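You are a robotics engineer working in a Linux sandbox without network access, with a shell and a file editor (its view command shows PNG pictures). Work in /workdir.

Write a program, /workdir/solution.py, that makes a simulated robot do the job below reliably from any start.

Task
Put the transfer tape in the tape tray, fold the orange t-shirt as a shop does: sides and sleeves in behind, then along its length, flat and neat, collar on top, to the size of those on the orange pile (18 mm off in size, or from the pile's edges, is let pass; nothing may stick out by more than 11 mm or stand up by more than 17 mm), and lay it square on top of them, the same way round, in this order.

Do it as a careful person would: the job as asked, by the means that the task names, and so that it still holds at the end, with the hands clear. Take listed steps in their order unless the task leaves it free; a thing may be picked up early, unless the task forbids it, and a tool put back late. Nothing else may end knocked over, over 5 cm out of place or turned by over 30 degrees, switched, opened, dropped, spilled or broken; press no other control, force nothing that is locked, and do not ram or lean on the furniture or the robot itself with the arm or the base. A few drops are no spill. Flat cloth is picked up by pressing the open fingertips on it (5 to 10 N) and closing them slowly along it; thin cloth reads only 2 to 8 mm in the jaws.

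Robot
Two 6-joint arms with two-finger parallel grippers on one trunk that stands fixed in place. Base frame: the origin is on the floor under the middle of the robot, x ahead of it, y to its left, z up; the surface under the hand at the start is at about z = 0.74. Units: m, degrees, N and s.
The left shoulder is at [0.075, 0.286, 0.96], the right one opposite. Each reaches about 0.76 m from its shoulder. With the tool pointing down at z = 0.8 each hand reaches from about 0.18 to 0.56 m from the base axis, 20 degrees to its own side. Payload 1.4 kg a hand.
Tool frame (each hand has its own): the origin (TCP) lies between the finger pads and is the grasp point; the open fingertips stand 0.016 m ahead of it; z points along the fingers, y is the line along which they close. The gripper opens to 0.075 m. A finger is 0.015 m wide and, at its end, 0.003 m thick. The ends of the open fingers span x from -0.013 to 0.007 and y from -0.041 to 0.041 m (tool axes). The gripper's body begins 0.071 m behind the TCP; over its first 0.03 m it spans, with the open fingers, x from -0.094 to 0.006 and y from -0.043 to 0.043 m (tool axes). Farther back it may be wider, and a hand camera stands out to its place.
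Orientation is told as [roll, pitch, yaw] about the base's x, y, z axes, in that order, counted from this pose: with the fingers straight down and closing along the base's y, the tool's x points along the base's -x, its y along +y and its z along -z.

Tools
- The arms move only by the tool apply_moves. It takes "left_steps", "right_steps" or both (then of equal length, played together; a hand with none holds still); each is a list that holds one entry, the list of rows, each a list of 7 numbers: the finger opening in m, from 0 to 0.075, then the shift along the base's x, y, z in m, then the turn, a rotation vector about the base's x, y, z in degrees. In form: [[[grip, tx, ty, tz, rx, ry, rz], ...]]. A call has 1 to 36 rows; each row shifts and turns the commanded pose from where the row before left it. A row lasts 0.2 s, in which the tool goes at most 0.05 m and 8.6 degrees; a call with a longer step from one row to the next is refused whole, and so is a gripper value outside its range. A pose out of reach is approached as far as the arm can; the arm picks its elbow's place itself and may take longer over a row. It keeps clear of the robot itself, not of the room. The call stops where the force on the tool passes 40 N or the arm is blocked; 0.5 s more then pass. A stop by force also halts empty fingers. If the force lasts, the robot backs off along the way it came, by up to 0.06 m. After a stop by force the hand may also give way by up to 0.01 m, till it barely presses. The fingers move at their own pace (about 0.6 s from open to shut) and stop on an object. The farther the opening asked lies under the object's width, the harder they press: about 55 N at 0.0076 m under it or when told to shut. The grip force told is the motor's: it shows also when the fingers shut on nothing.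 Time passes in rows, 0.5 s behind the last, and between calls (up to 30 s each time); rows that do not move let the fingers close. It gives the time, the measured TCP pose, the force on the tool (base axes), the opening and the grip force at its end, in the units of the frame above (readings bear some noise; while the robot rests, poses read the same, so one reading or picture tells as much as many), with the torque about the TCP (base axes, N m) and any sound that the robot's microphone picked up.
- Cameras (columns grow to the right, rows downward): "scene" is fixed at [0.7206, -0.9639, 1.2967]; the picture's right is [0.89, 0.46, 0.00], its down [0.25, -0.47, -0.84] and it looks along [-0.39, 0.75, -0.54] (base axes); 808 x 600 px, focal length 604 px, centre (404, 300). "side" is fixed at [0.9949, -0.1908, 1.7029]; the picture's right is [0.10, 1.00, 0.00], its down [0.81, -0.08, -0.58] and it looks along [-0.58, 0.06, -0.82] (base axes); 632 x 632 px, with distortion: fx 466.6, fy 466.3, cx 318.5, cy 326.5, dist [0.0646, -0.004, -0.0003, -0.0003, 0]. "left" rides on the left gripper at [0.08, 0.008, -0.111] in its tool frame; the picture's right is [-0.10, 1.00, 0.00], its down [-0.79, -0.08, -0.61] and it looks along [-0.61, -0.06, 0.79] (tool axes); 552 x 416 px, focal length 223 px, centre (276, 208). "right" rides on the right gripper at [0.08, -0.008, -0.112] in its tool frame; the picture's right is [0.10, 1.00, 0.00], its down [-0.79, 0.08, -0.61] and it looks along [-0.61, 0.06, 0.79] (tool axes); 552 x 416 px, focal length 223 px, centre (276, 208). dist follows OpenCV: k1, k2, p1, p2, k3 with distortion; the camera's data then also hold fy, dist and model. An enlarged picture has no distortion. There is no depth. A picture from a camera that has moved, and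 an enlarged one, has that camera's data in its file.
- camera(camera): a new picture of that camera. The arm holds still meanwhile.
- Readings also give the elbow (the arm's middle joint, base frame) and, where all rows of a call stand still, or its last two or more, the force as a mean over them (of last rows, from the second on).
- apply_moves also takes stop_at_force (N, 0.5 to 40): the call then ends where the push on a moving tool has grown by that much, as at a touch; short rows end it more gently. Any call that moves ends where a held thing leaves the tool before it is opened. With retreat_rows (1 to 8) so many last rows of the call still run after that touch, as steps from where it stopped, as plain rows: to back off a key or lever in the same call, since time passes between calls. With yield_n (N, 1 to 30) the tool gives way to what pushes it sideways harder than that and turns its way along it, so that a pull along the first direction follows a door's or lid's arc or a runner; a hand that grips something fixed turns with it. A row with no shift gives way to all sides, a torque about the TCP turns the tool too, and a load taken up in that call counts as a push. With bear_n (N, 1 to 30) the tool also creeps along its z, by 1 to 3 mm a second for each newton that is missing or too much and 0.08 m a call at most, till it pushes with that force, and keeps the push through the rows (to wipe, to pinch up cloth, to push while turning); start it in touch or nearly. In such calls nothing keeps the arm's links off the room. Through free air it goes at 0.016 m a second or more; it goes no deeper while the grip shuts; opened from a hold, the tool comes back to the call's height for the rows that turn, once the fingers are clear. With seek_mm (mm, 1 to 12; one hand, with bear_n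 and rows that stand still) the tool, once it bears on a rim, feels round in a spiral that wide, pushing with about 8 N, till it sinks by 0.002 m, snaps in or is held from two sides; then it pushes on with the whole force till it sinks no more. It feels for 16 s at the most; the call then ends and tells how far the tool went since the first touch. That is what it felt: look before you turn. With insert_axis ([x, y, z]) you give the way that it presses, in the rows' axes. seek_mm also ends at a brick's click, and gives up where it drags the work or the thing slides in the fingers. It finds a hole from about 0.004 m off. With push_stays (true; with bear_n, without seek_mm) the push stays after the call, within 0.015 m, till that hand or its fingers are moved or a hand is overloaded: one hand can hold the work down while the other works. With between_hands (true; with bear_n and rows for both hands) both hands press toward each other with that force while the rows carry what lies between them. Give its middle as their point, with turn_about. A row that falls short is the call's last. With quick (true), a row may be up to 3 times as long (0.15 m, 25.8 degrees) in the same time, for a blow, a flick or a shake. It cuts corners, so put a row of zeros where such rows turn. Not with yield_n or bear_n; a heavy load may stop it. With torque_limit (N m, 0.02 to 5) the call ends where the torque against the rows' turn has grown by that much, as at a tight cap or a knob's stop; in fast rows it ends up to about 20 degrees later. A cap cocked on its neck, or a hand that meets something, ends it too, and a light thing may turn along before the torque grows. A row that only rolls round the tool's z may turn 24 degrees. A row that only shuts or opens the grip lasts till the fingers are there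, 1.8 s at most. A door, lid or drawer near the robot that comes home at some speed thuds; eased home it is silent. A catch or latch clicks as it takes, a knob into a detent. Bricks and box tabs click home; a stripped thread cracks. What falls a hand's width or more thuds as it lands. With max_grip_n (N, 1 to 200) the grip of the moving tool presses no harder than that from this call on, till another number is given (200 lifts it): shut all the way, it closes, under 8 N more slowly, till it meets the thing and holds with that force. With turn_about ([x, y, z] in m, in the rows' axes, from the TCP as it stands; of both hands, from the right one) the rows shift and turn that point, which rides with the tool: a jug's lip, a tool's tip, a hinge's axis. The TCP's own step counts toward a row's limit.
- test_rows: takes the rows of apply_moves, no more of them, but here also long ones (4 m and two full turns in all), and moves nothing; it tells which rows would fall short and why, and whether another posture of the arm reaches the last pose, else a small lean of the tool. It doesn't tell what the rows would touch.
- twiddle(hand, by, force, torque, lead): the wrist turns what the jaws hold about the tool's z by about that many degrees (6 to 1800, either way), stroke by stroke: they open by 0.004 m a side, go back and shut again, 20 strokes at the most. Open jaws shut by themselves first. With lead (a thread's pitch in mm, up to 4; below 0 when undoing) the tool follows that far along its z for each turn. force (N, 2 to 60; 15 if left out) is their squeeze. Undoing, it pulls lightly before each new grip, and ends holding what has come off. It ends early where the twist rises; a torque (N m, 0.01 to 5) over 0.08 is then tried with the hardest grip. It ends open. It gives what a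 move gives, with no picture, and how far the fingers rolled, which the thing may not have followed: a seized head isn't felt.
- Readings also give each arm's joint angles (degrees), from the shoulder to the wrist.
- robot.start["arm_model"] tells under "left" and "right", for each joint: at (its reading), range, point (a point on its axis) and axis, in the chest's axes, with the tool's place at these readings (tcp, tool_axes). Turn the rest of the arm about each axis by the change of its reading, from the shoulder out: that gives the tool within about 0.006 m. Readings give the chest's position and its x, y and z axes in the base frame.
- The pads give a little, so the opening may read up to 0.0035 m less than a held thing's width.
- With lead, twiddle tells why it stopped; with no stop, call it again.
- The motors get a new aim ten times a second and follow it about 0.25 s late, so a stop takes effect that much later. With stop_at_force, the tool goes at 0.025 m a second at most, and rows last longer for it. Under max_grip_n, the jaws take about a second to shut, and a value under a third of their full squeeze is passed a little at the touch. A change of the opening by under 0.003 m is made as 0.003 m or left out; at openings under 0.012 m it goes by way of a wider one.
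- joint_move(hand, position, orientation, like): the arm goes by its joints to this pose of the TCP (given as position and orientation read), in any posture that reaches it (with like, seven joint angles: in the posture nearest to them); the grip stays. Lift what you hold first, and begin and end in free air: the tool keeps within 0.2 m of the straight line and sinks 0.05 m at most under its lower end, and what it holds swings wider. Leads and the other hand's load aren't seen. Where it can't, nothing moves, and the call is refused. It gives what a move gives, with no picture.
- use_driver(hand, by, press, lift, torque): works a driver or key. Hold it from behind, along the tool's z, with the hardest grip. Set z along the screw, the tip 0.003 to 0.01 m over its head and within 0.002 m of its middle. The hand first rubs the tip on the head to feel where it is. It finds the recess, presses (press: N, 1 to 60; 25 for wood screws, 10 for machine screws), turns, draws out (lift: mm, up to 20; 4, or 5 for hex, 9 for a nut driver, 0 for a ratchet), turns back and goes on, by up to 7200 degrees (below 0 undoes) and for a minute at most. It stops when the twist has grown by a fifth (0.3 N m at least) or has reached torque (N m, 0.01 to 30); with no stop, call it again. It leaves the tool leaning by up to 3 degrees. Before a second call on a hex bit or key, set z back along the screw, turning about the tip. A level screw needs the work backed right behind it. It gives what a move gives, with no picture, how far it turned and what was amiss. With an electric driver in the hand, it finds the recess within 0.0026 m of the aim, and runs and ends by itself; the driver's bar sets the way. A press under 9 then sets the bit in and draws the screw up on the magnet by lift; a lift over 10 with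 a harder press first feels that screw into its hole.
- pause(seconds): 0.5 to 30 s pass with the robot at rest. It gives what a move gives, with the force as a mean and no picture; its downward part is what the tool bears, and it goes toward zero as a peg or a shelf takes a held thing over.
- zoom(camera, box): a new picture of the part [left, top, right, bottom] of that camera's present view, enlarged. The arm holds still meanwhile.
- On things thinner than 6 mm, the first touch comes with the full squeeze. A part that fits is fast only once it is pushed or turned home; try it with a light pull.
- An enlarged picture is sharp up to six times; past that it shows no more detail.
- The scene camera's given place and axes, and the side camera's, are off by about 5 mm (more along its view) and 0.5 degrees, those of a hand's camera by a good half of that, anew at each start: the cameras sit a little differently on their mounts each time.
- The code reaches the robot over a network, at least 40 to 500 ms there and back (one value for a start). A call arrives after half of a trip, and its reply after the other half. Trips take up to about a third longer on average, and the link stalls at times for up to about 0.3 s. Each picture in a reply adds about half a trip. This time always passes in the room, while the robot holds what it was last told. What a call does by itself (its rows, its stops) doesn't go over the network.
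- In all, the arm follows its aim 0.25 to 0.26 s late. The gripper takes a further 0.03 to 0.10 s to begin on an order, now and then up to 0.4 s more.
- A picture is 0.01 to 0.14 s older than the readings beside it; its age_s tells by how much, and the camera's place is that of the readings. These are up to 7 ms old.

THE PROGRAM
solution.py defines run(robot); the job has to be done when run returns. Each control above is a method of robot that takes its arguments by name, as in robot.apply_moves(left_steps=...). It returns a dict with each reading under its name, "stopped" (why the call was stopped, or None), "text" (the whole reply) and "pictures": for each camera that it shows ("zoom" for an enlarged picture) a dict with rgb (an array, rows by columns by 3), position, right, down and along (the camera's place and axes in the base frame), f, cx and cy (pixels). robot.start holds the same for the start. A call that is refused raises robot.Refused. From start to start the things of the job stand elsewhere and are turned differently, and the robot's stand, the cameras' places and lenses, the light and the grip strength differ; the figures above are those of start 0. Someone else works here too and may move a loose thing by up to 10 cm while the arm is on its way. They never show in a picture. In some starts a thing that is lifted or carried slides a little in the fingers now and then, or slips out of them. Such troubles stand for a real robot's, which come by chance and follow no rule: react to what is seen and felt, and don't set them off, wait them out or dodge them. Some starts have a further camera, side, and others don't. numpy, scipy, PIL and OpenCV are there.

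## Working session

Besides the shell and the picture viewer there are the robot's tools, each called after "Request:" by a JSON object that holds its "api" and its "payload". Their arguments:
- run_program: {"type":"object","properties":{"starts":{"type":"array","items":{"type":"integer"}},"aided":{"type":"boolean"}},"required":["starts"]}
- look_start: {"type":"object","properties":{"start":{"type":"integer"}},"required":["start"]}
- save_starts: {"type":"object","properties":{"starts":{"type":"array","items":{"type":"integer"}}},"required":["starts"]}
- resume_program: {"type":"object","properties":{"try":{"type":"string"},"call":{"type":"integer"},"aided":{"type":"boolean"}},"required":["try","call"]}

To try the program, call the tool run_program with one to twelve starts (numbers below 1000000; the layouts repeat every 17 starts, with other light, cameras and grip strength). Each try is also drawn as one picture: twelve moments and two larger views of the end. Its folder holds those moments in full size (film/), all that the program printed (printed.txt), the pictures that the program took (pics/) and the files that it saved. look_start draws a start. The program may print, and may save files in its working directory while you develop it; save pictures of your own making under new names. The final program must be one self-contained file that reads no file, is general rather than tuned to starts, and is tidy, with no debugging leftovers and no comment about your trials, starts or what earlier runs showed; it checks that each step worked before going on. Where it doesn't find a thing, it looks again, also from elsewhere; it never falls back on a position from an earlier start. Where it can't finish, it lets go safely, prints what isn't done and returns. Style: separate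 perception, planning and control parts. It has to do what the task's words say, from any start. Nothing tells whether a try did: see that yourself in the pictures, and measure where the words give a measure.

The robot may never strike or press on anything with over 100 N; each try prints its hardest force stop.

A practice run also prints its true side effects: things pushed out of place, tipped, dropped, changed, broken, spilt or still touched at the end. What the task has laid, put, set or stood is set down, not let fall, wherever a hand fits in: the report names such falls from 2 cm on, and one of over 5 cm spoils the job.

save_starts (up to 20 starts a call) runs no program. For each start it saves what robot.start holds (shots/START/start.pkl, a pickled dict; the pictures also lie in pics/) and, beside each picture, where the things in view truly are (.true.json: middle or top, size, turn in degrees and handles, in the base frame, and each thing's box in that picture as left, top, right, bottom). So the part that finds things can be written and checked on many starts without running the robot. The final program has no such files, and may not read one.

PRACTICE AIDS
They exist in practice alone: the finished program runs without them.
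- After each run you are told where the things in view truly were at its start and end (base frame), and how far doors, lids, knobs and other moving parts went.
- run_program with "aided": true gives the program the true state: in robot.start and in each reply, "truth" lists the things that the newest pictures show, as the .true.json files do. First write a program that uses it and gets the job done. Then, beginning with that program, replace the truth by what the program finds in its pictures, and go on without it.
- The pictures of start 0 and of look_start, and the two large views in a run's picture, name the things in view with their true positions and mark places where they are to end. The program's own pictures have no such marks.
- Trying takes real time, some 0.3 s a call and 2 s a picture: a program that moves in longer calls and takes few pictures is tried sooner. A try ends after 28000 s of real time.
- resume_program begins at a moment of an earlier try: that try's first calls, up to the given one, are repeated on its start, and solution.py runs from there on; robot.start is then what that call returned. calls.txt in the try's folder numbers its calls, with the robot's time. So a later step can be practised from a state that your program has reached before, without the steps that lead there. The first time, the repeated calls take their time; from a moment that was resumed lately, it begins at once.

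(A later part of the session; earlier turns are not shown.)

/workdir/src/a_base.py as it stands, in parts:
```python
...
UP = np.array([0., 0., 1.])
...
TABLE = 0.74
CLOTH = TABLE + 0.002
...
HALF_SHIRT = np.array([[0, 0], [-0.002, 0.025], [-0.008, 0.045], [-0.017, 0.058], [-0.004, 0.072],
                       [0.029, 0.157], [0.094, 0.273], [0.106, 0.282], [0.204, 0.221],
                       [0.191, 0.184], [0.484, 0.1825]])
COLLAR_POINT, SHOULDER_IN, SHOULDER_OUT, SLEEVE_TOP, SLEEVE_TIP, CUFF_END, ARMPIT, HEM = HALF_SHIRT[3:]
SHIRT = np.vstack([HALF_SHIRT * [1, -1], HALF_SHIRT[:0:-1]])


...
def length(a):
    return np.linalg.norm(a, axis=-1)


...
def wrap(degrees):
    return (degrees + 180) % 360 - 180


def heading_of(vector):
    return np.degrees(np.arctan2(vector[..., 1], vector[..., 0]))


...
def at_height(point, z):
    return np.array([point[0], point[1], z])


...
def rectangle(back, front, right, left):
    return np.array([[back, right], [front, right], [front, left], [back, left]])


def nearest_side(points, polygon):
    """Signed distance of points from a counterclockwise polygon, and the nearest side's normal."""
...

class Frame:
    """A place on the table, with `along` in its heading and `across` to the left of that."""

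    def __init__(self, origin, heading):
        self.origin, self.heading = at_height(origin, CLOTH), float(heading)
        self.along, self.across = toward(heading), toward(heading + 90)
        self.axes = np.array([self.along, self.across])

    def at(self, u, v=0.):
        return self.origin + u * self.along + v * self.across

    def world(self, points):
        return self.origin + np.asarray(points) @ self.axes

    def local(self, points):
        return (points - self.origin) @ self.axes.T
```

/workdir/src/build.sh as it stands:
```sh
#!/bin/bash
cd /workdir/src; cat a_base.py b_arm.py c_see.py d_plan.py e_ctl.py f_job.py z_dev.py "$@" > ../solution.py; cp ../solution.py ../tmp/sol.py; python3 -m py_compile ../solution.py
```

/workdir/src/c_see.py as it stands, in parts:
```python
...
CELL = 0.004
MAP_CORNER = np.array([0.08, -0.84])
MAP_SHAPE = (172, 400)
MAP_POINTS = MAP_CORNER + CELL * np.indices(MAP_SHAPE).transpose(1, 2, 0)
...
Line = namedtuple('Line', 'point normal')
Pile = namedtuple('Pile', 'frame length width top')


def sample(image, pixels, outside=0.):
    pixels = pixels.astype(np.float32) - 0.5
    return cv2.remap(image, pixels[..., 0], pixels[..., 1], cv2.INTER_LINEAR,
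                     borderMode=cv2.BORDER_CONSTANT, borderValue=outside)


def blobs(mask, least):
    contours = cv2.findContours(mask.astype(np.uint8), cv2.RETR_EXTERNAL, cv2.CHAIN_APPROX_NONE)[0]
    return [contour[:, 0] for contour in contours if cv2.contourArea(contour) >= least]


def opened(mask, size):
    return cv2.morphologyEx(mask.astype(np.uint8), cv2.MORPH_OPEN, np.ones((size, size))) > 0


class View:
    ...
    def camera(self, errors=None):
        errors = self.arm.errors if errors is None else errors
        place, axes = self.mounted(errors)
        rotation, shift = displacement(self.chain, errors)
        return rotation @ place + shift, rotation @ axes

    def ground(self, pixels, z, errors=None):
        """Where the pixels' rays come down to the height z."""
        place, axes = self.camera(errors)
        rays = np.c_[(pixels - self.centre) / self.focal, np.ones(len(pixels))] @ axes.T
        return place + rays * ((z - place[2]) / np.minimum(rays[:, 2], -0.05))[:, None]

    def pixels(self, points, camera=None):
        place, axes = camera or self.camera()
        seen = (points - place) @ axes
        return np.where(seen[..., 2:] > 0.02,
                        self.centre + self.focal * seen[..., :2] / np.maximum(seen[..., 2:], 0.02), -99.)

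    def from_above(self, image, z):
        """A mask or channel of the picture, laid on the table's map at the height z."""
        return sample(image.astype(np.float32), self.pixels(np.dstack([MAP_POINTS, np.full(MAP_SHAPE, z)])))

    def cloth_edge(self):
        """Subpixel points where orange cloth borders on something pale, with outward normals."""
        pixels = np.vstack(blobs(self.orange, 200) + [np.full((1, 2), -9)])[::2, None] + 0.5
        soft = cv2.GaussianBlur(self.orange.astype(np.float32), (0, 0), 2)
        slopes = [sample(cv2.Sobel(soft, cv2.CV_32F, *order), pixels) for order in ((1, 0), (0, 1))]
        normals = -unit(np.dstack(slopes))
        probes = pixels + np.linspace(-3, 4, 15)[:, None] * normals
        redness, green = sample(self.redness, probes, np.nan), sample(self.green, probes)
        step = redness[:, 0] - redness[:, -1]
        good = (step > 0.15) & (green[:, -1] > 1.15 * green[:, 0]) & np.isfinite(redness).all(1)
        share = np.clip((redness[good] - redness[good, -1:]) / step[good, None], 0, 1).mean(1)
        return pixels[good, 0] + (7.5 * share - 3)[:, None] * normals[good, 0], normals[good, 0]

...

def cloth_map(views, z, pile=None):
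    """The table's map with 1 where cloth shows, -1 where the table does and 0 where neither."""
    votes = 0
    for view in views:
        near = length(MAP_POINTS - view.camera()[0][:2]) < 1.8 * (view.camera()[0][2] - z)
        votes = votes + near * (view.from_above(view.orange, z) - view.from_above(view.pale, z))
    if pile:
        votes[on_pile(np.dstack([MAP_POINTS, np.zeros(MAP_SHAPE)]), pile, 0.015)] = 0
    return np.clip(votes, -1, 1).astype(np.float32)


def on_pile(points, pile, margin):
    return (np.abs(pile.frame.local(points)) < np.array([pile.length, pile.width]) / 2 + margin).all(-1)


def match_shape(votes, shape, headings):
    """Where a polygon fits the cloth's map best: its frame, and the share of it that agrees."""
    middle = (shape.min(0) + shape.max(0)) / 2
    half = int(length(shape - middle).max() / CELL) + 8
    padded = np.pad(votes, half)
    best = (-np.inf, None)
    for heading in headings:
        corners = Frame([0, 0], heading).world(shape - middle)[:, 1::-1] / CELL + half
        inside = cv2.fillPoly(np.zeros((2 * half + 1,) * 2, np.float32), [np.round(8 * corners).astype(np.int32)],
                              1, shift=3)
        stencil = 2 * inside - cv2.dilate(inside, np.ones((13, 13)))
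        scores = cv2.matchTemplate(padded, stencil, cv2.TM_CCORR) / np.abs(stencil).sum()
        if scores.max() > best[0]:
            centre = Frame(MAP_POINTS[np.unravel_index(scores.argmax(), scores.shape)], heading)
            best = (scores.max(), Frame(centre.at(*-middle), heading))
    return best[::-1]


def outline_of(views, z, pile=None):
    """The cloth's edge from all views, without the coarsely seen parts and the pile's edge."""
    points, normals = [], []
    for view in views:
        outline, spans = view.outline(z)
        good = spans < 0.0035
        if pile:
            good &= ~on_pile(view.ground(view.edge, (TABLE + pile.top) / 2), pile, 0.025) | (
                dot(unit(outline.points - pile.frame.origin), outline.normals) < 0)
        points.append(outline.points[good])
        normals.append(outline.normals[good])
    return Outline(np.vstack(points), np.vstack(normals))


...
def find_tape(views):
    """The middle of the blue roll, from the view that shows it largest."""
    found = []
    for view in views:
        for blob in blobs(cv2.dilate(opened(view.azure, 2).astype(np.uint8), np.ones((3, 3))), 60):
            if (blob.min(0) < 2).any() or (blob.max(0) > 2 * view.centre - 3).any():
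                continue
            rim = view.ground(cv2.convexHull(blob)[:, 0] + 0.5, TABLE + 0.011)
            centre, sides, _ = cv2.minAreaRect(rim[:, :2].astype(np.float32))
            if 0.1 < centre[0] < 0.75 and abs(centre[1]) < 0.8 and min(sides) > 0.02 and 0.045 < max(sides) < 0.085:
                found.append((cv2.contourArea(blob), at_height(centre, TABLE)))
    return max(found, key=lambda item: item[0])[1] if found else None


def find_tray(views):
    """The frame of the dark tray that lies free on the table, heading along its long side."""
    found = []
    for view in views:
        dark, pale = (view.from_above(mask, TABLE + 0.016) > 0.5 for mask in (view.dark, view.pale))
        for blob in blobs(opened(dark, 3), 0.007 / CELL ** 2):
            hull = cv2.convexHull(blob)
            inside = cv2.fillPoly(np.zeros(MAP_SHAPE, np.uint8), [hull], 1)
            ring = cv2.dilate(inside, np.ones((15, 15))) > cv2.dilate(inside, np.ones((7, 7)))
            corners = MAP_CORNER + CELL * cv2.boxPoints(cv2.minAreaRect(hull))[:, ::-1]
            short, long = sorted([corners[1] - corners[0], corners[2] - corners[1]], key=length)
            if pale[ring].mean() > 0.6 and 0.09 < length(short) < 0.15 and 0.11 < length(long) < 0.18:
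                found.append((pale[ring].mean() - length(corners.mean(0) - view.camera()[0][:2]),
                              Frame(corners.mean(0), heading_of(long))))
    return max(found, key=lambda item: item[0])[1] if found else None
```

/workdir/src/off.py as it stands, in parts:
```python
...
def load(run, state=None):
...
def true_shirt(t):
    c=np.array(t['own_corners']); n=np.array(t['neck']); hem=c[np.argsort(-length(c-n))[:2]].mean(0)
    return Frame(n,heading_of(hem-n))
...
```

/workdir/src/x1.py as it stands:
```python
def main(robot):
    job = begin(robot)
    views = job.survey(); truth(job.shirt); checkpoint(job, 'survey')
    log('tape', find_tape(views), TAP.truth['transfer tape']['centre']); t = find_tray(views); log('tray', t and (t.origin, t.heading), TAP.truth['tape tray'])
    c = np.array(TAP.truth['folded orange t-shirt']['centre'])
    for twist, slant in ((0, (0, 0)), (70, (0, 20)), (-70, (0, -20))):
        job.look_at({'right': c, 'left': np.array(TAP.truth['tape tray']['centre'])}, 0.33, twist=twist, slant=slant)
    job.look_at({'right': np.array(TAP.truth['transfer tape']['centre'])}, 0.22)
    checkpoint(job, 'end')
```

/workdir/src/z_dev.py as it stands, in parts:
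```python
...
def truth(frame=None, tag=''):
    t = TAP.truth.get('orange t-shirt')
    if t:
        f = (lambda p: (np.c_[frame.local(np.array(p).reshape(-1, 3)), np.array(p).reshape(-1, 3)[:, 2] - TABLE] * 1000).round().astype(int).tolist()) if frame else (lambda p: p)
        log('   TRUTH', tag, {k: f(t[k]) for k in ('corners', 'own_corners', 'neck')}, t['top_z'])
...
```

View /workdir/tmp/m.png

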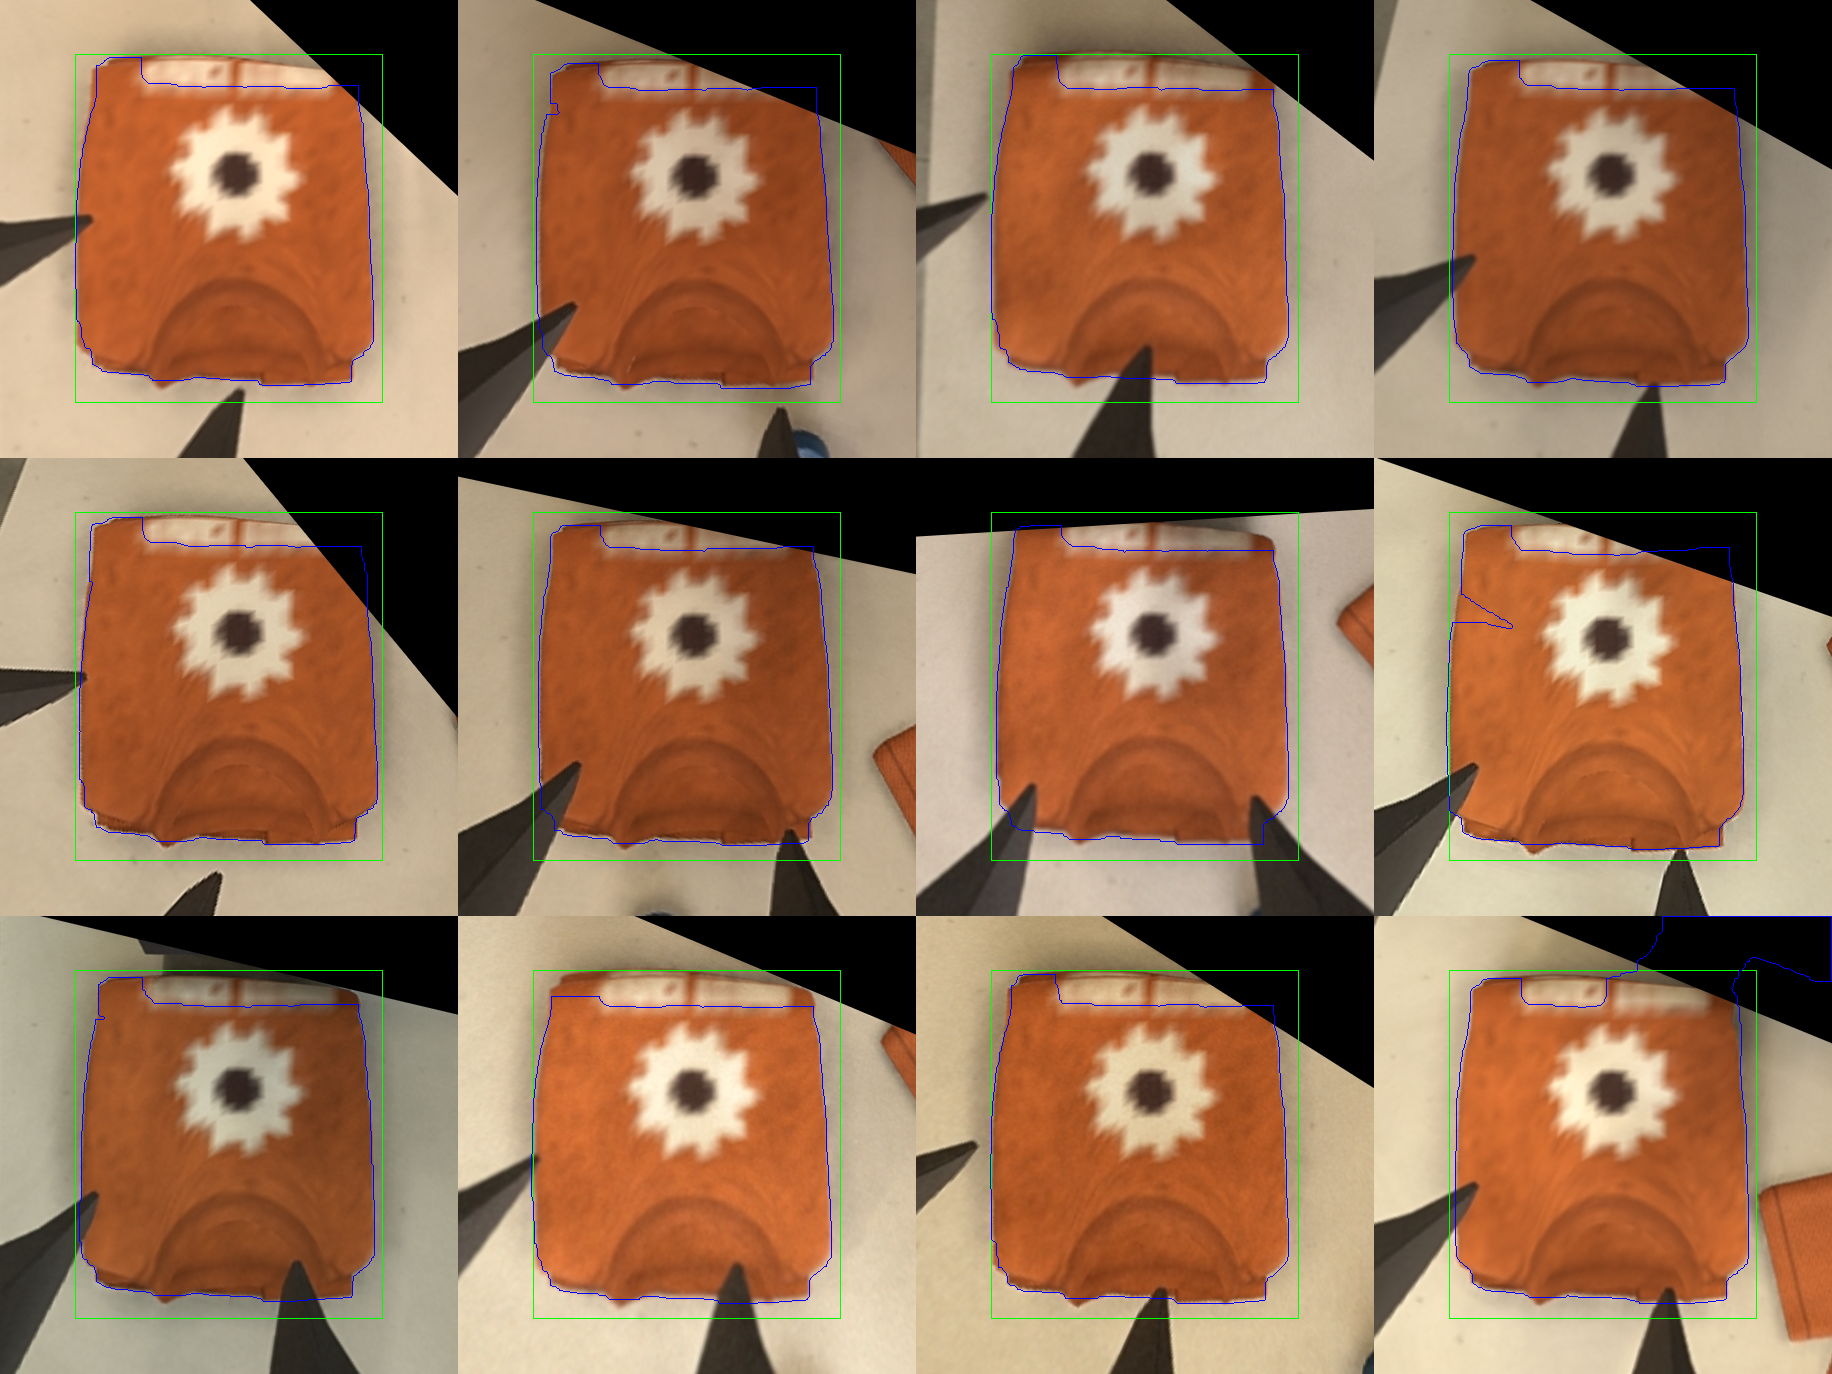

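```bash
cd /workdir/src; python3 - <<'EOF'
s=open('a_base.py').read()
s=s.replace('''SHIRT = np.vstack([HALF_SHIRT * [1, -1], HALF_SHIRT[:0:-1]])
''','''MIRROR = np.array([1, -1])
SHIRT = np.vstack([HALF_SHIRT * MIRROR, HALF_SHIRT[:0:-1]])
ROLL_HEIGHT = 0.02
TRAY_HEIGHT = 0.028

Box = namedtuple('Box', 'frame length width top')
''')
s=s.replace('''class Frame:''','''def outside(points, box):
    """How far points lie outside a box's footprint; below zero within it."""
    beyond = np.abs(box.frame.local(points)) - np.array([box.length, box.width]) / 2
    return length(np.maximum(beyond, 0)) + np.minimum(beyond.max(-1), 0)


def rim(polygon, count=12):
    """Points all along a polygon's sides."""
    return np.linspace(polygon, np.roll(polygon, -1, 0), count, endpoint=False).reshape(-1, 2)


def shoulder_at(v):
    return np.array([np.interp(abs(v), HALF_SHIRT[:8, 1], HALF_SHIRT[:8, 0]), v])


def folded_outline(right=None, left=None):
    """The shirt's outline with its sides folded in at these distances from its middle."""
    def half(fold):
        return HALF_SHIRT if fold is None else np.vstack([HALF_SHIRT[:5], shoulder_at(fold), [HEM[0], fold]])

    return np.vstack([half(right) * MIRROR, half(left)[:0:-1]])


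class Frame:''')
open('a_base.py','w').write(s)

s=open('c_see.py').read()
s=s.replace("Pile = namedtuple('Pile', 'frame length width top')\n","")
i=s.index("def cloth_map"); j=s.index("def match_shape")
s=s[:i]+'''def map_at(z):
    return np.dstack([MAP_POINTS, np.full(MAP_SHAPE, z)])


def cloth_map(views, z, pile=None):
    """The table's map with 1 where cloth shows, -1 where the table does and 0 where neither."""
    votes = 0
    for view in views:
        near = length(MAP_POINTS - view.camera()[0][:2]) < 1.8 * (view.camera()[0][2] - z)
        votes = votes + near * (view.shows(view.orange, map_at(z)) - view.shows(view.pale, map_at(z)))
    if pile:
        votes[outside(map_at(z), pile) < 0.015] = 0
    return np.clip(votes, -1, 1).astype(np.float32)


'''+s[j:]
i=s.index("    def from_above"); j=s.index("    def cloth_edge")
s=s[:i]+'''    def shows(self, image, points):
        """What a mask or channel of the picture holds at a grid of points."""
        return sample(image.astype(np.float32), self.pixels(points))

'''+s[j:]
s=s.replace("~on_pile(view.ground(view.edge, (TABLE + pile.top) / 2), pile, 0.025) | (","(outside(view.ground(view.edge, (TABLE + pile.top) / 2), pile) > 0.025) | (")
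s=s.replace("view.from_above(mask, TABLE + 0.016)","view.shows(mask, map_at(TABLE + TRAY_HEIGHT / 2))")
s=s.replace("TABLE + 0.011)","TABLE + ROLL_HEIGHT / 2)").replace("rim = view.ground","hull = view.ground").replace("minAreaRect(rim[","minAreaRect(hull[")
s=s.replace("Frame(corners.mean(0), heading_of(long))))","Box(Frame(corners.mean(0), heading_of(long)), length(long), length(short),\n                                  TABLE + TRAY_HEIGHT)))")
s=s.replace('"""The frame of the dark tray that lies free on the table, heading along its long side."""','"""The dark tray that stands free on the table."""')
s+='''def tray_is_under(view, tray):
    """Whether no table shows within the tray's rim, in a picture taken over it."""
    edge = tray.frame.world(rim(rectangle(-1, 1, -1, 1) * [tray.length / 2 - 0.016, tray.width / 2 - 0.016]))
    return view.shows(view.pale, edge[None] + TRAY_HEIGHT / 2 * UP).mean() < 0.15


def find_other_cloth(views, shirt):
    """The middle of the largest orange thing beside the flat shirt."""
    votes = cloth_map(views, TABLE + 0.03)
    votes[nearest_side(shirt.local(map_at(CLOTH).reshape(-1, 3)), SHIRT)[0].reshape(MAP_SHAPE) < 0.035] = 0
    found = blobs(opened(votes > 0.5, 5), 0.012 / CELL ** 2)
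    if found:
        return at_height(MAP_CORNER + CELL * np.array(cv2.minAreaRect(max(found, key=cv2.contourArea))[0])[::-1], TABLE)
    return None


def find_hub(views, near, heights):
    """The dark hub of the printed gear, at the height where the views agree on it best."""
    sightings = []
    for view in views:
        islands = []
        contours, nesting = cv2.findContours(view.pale.astype(np.uint8), cv2.RETR_CCOMP, cv2.CHAIN_APPROX_NONE)
        for contour, links in zip(contours, nesting[0]):
            if links[3] >= 0 and cv2.contourArea(contour) > 40:
                centre, sides, _ = cv2.minAreaRect(view.ground(contour[:, 0] + 0.5, np.mean(heights))[:, :2].astype(np.float32))
                pixel = view.pixels(at_height(centre, np.mean(heights))[None])
                if 0.02 < min(sides) and max(sides) < 0.05 and sample(view.red, pixel[None]) < 0.6 * np.median(view.red[view.orange]):
                    islands.append((length(centre - near[:2]), pixel))
        if islands and min(islands)[0] < 0.12:
            sightings.append((view, min(islands)[1]))
    if len(sightings) < min(2, len(heights)):
        return None
    places = np.array([[view.ground(pixel, z)[0] for view, pixel in sightings] for z in heights])
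    return places[places.std(1).sum(1).argmin()].mean(0)


def silhouette(views, inner, z):
    """The convex outline of the cloth round a point, as all views leave it at the height z."""
    steps = np.arange(-0.24, 0.24, 0.001)
    grid = at_height(inner, z) + np.dstack([*np.meshgrid(steps, steps), np.zeros((len(steps),) * 2)])
    orange = np.max([view.shows(view.orange, grid) for view in views], 0) > 0.5
    pale = np.max([view.shows(view.pale, grid) for view in views], 0) > 0.5
    found = blobs(opened(orange & ~pale, 9), 15000)
    if not found:
        return None
    hull = min(map(cv2.convexHull, found), key=lambda hull: length(hull[:, 0].mean(0) - len(steps) / 2))[:, 0]
    return grid[hull[:, 1], hull[:, 0]]


def box_round(hull, hub):
    """The box round a folded shirt, heading to its collar, which lies on the far side from the print."""
    centre, _, angle = cv2.minAreaRect(hull[:, :2].astype(np.float32))
    heading = min(angle + np.arange(4) * 90, key=lambda h: abs(wrap(h - heading_of(centre - hub[:2]))))
    for _ in range(3):
        frame = Frame(centre, wrap(heading))
        edge = rim(frame.local(hull), 40)
        steps = np.linspace(-0.08, 0.08, 9)
        middles = [np.mean([np.interp(u, *side[side[:, 0].argsort()].T) for side in
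                            (edge[(edge[:, 1] * sign > 0.07)] for sign in (1, -1))]) for u in steps]
        heading += np.degrees(np.polyfit(steps, middles, 1)[0])
    low, high = frame.local(hull).min(0), frame.local(hull).max(0)
    return Box(Frame(frame.at(*(low + high) / 2), frame.heading), *(high - low), hub[2])


def find_pile(views, near):
    """The top shirt of the pile."""
    hub = find_hub(views, near, TABLE + np.arange(0.015, 0.08, 0.001))
    hull = None if hub is None else silhouette(views, hub, hub[2] - 0.003)
    pile = None if hull is None else box_round(hull, hub)
    return pile if pile and 0.18 < pile.width < 0.26 and 0.19 < pile.length < 0.28 else None


'''
open('c_see.py','w').write(s)
s=open('z_dev.py').read()
s=s.replace("Pile","Box")
open('z_dev.py','w').write(s)
EOF
./build.sh x1.py; cat > ../tmp/t3.py <<'EOF'
import sys; sys.path.insert(0,'/workdir/src')
from off import *
np.set_printoptions(precision=1,linewidth=250)
for run in sorted(glob.glob('/workdir/runs/022_*')):
    run=run.split('/')[-1]
    arms,views=load(run,'new'); t=views[-1].truth['folded orange t-shirt']; sh=true_shirt(views[3].truth['orange t-shirt'])
    R=[v for v in views if v.hand=='right'][9:12]; f=Frame(t['centre'],t['yaw']+90)
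    near=find_other_cloth(views[:18],sh); p=find_pile(R,near); tr=find_tray(views[:18])
    print(run,f.local(near)*1000,p and (f.local(p.frame.origin)*1000,round(wrap(p.frame.heading-f.heading),1),np.array(p[1:])*1000), tr and (tr.frame.origin*1000,round(tr.frame.heading),np.array(tr[1:])*1000))
EOF
cd ../tmp; python3 t3.py
```

```text
022_start102 [16.2  2.6] (array([-5.9, -3.1]), 0.2, array([227.9, 206.7, 779. ])) (array([498., 304., 742.]), 90, array([128., 116., 768.]))
022_start104 [0.3 1.4] (array([-2.9, -3.1]), 1.8, array([233.6, 207.9, 775. ])) (array([500., 302., 742.]), 90, array([132., 120., 768.]))
022_start106 [-4.8  6.2] (array([-7.4, -3.5]), -0.2, array([228.8, 206. , 778. ])) (array([550., 350., 742.]), 90, array([132., 124., 768.]))
022_start107 [-0.6  1.7] (array([-2.8, -2.2]), -0.0, array([231.8, 210. , 773. ])) (array([498., 452., 742.]), 90, array([128., 116., 768.]))
022_start108 [-2.5  1.7] (array([-3.5, -0.5]), 0.1, array([230.3, 209.4, 777. ])) (array([550., 300., 742.]), 90, array([128., 124., 768.]))
022_start110 [0.7 0.8] (array([-1.2, -2. ]), 0.8, array([230.6, 209.6, 772. ])) (array([548., 502., 742.]), 90, array([132., 120., 768.]))
022_start111 [7.3 0.9] (array([-1.8, -2.3]), 0.1, array([228.3, 208.1, 772. ])) (array([ 676., -322.,  742.]), 0, array([176., 116., 768.]))
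022_start112 [ 9.  -0.5] (array([ 1. , -5.9]), 0.1, array([228.5, 209.8, 775. ])) (array([500., 400., 742.]), 90, array([128., 120., 768.]))
022_start113 [6. 0.] (array([-4.6, -1.3]), 0.1, array([226.1, 206. , 776. ])) (array([500., 504., 742.]), 90, array([128., 120., 768.]))
022_start114 [-0.9  1.2] (array([-4.4, -4. ]), 0.7, array([227.5, 207.3, 778. ])) (array([550., 354., 742.]), 90, array([132., 124., 768.]))
022_start115 [-3.7  5.2] (array([-5.4, -4. ]), 0.1, array([230.6, 205.9, 778. ])) (array([552., 352., 742.]), 90, array([128., 120., 768.]))
022_start116 [ 1.7 -2.9] (array([-2.7, -0.3]), -0.5, array([229.5, 209.4, 774. ])) (array([498., 504., 742.]), 90, array([128., 116., 768.]))
```

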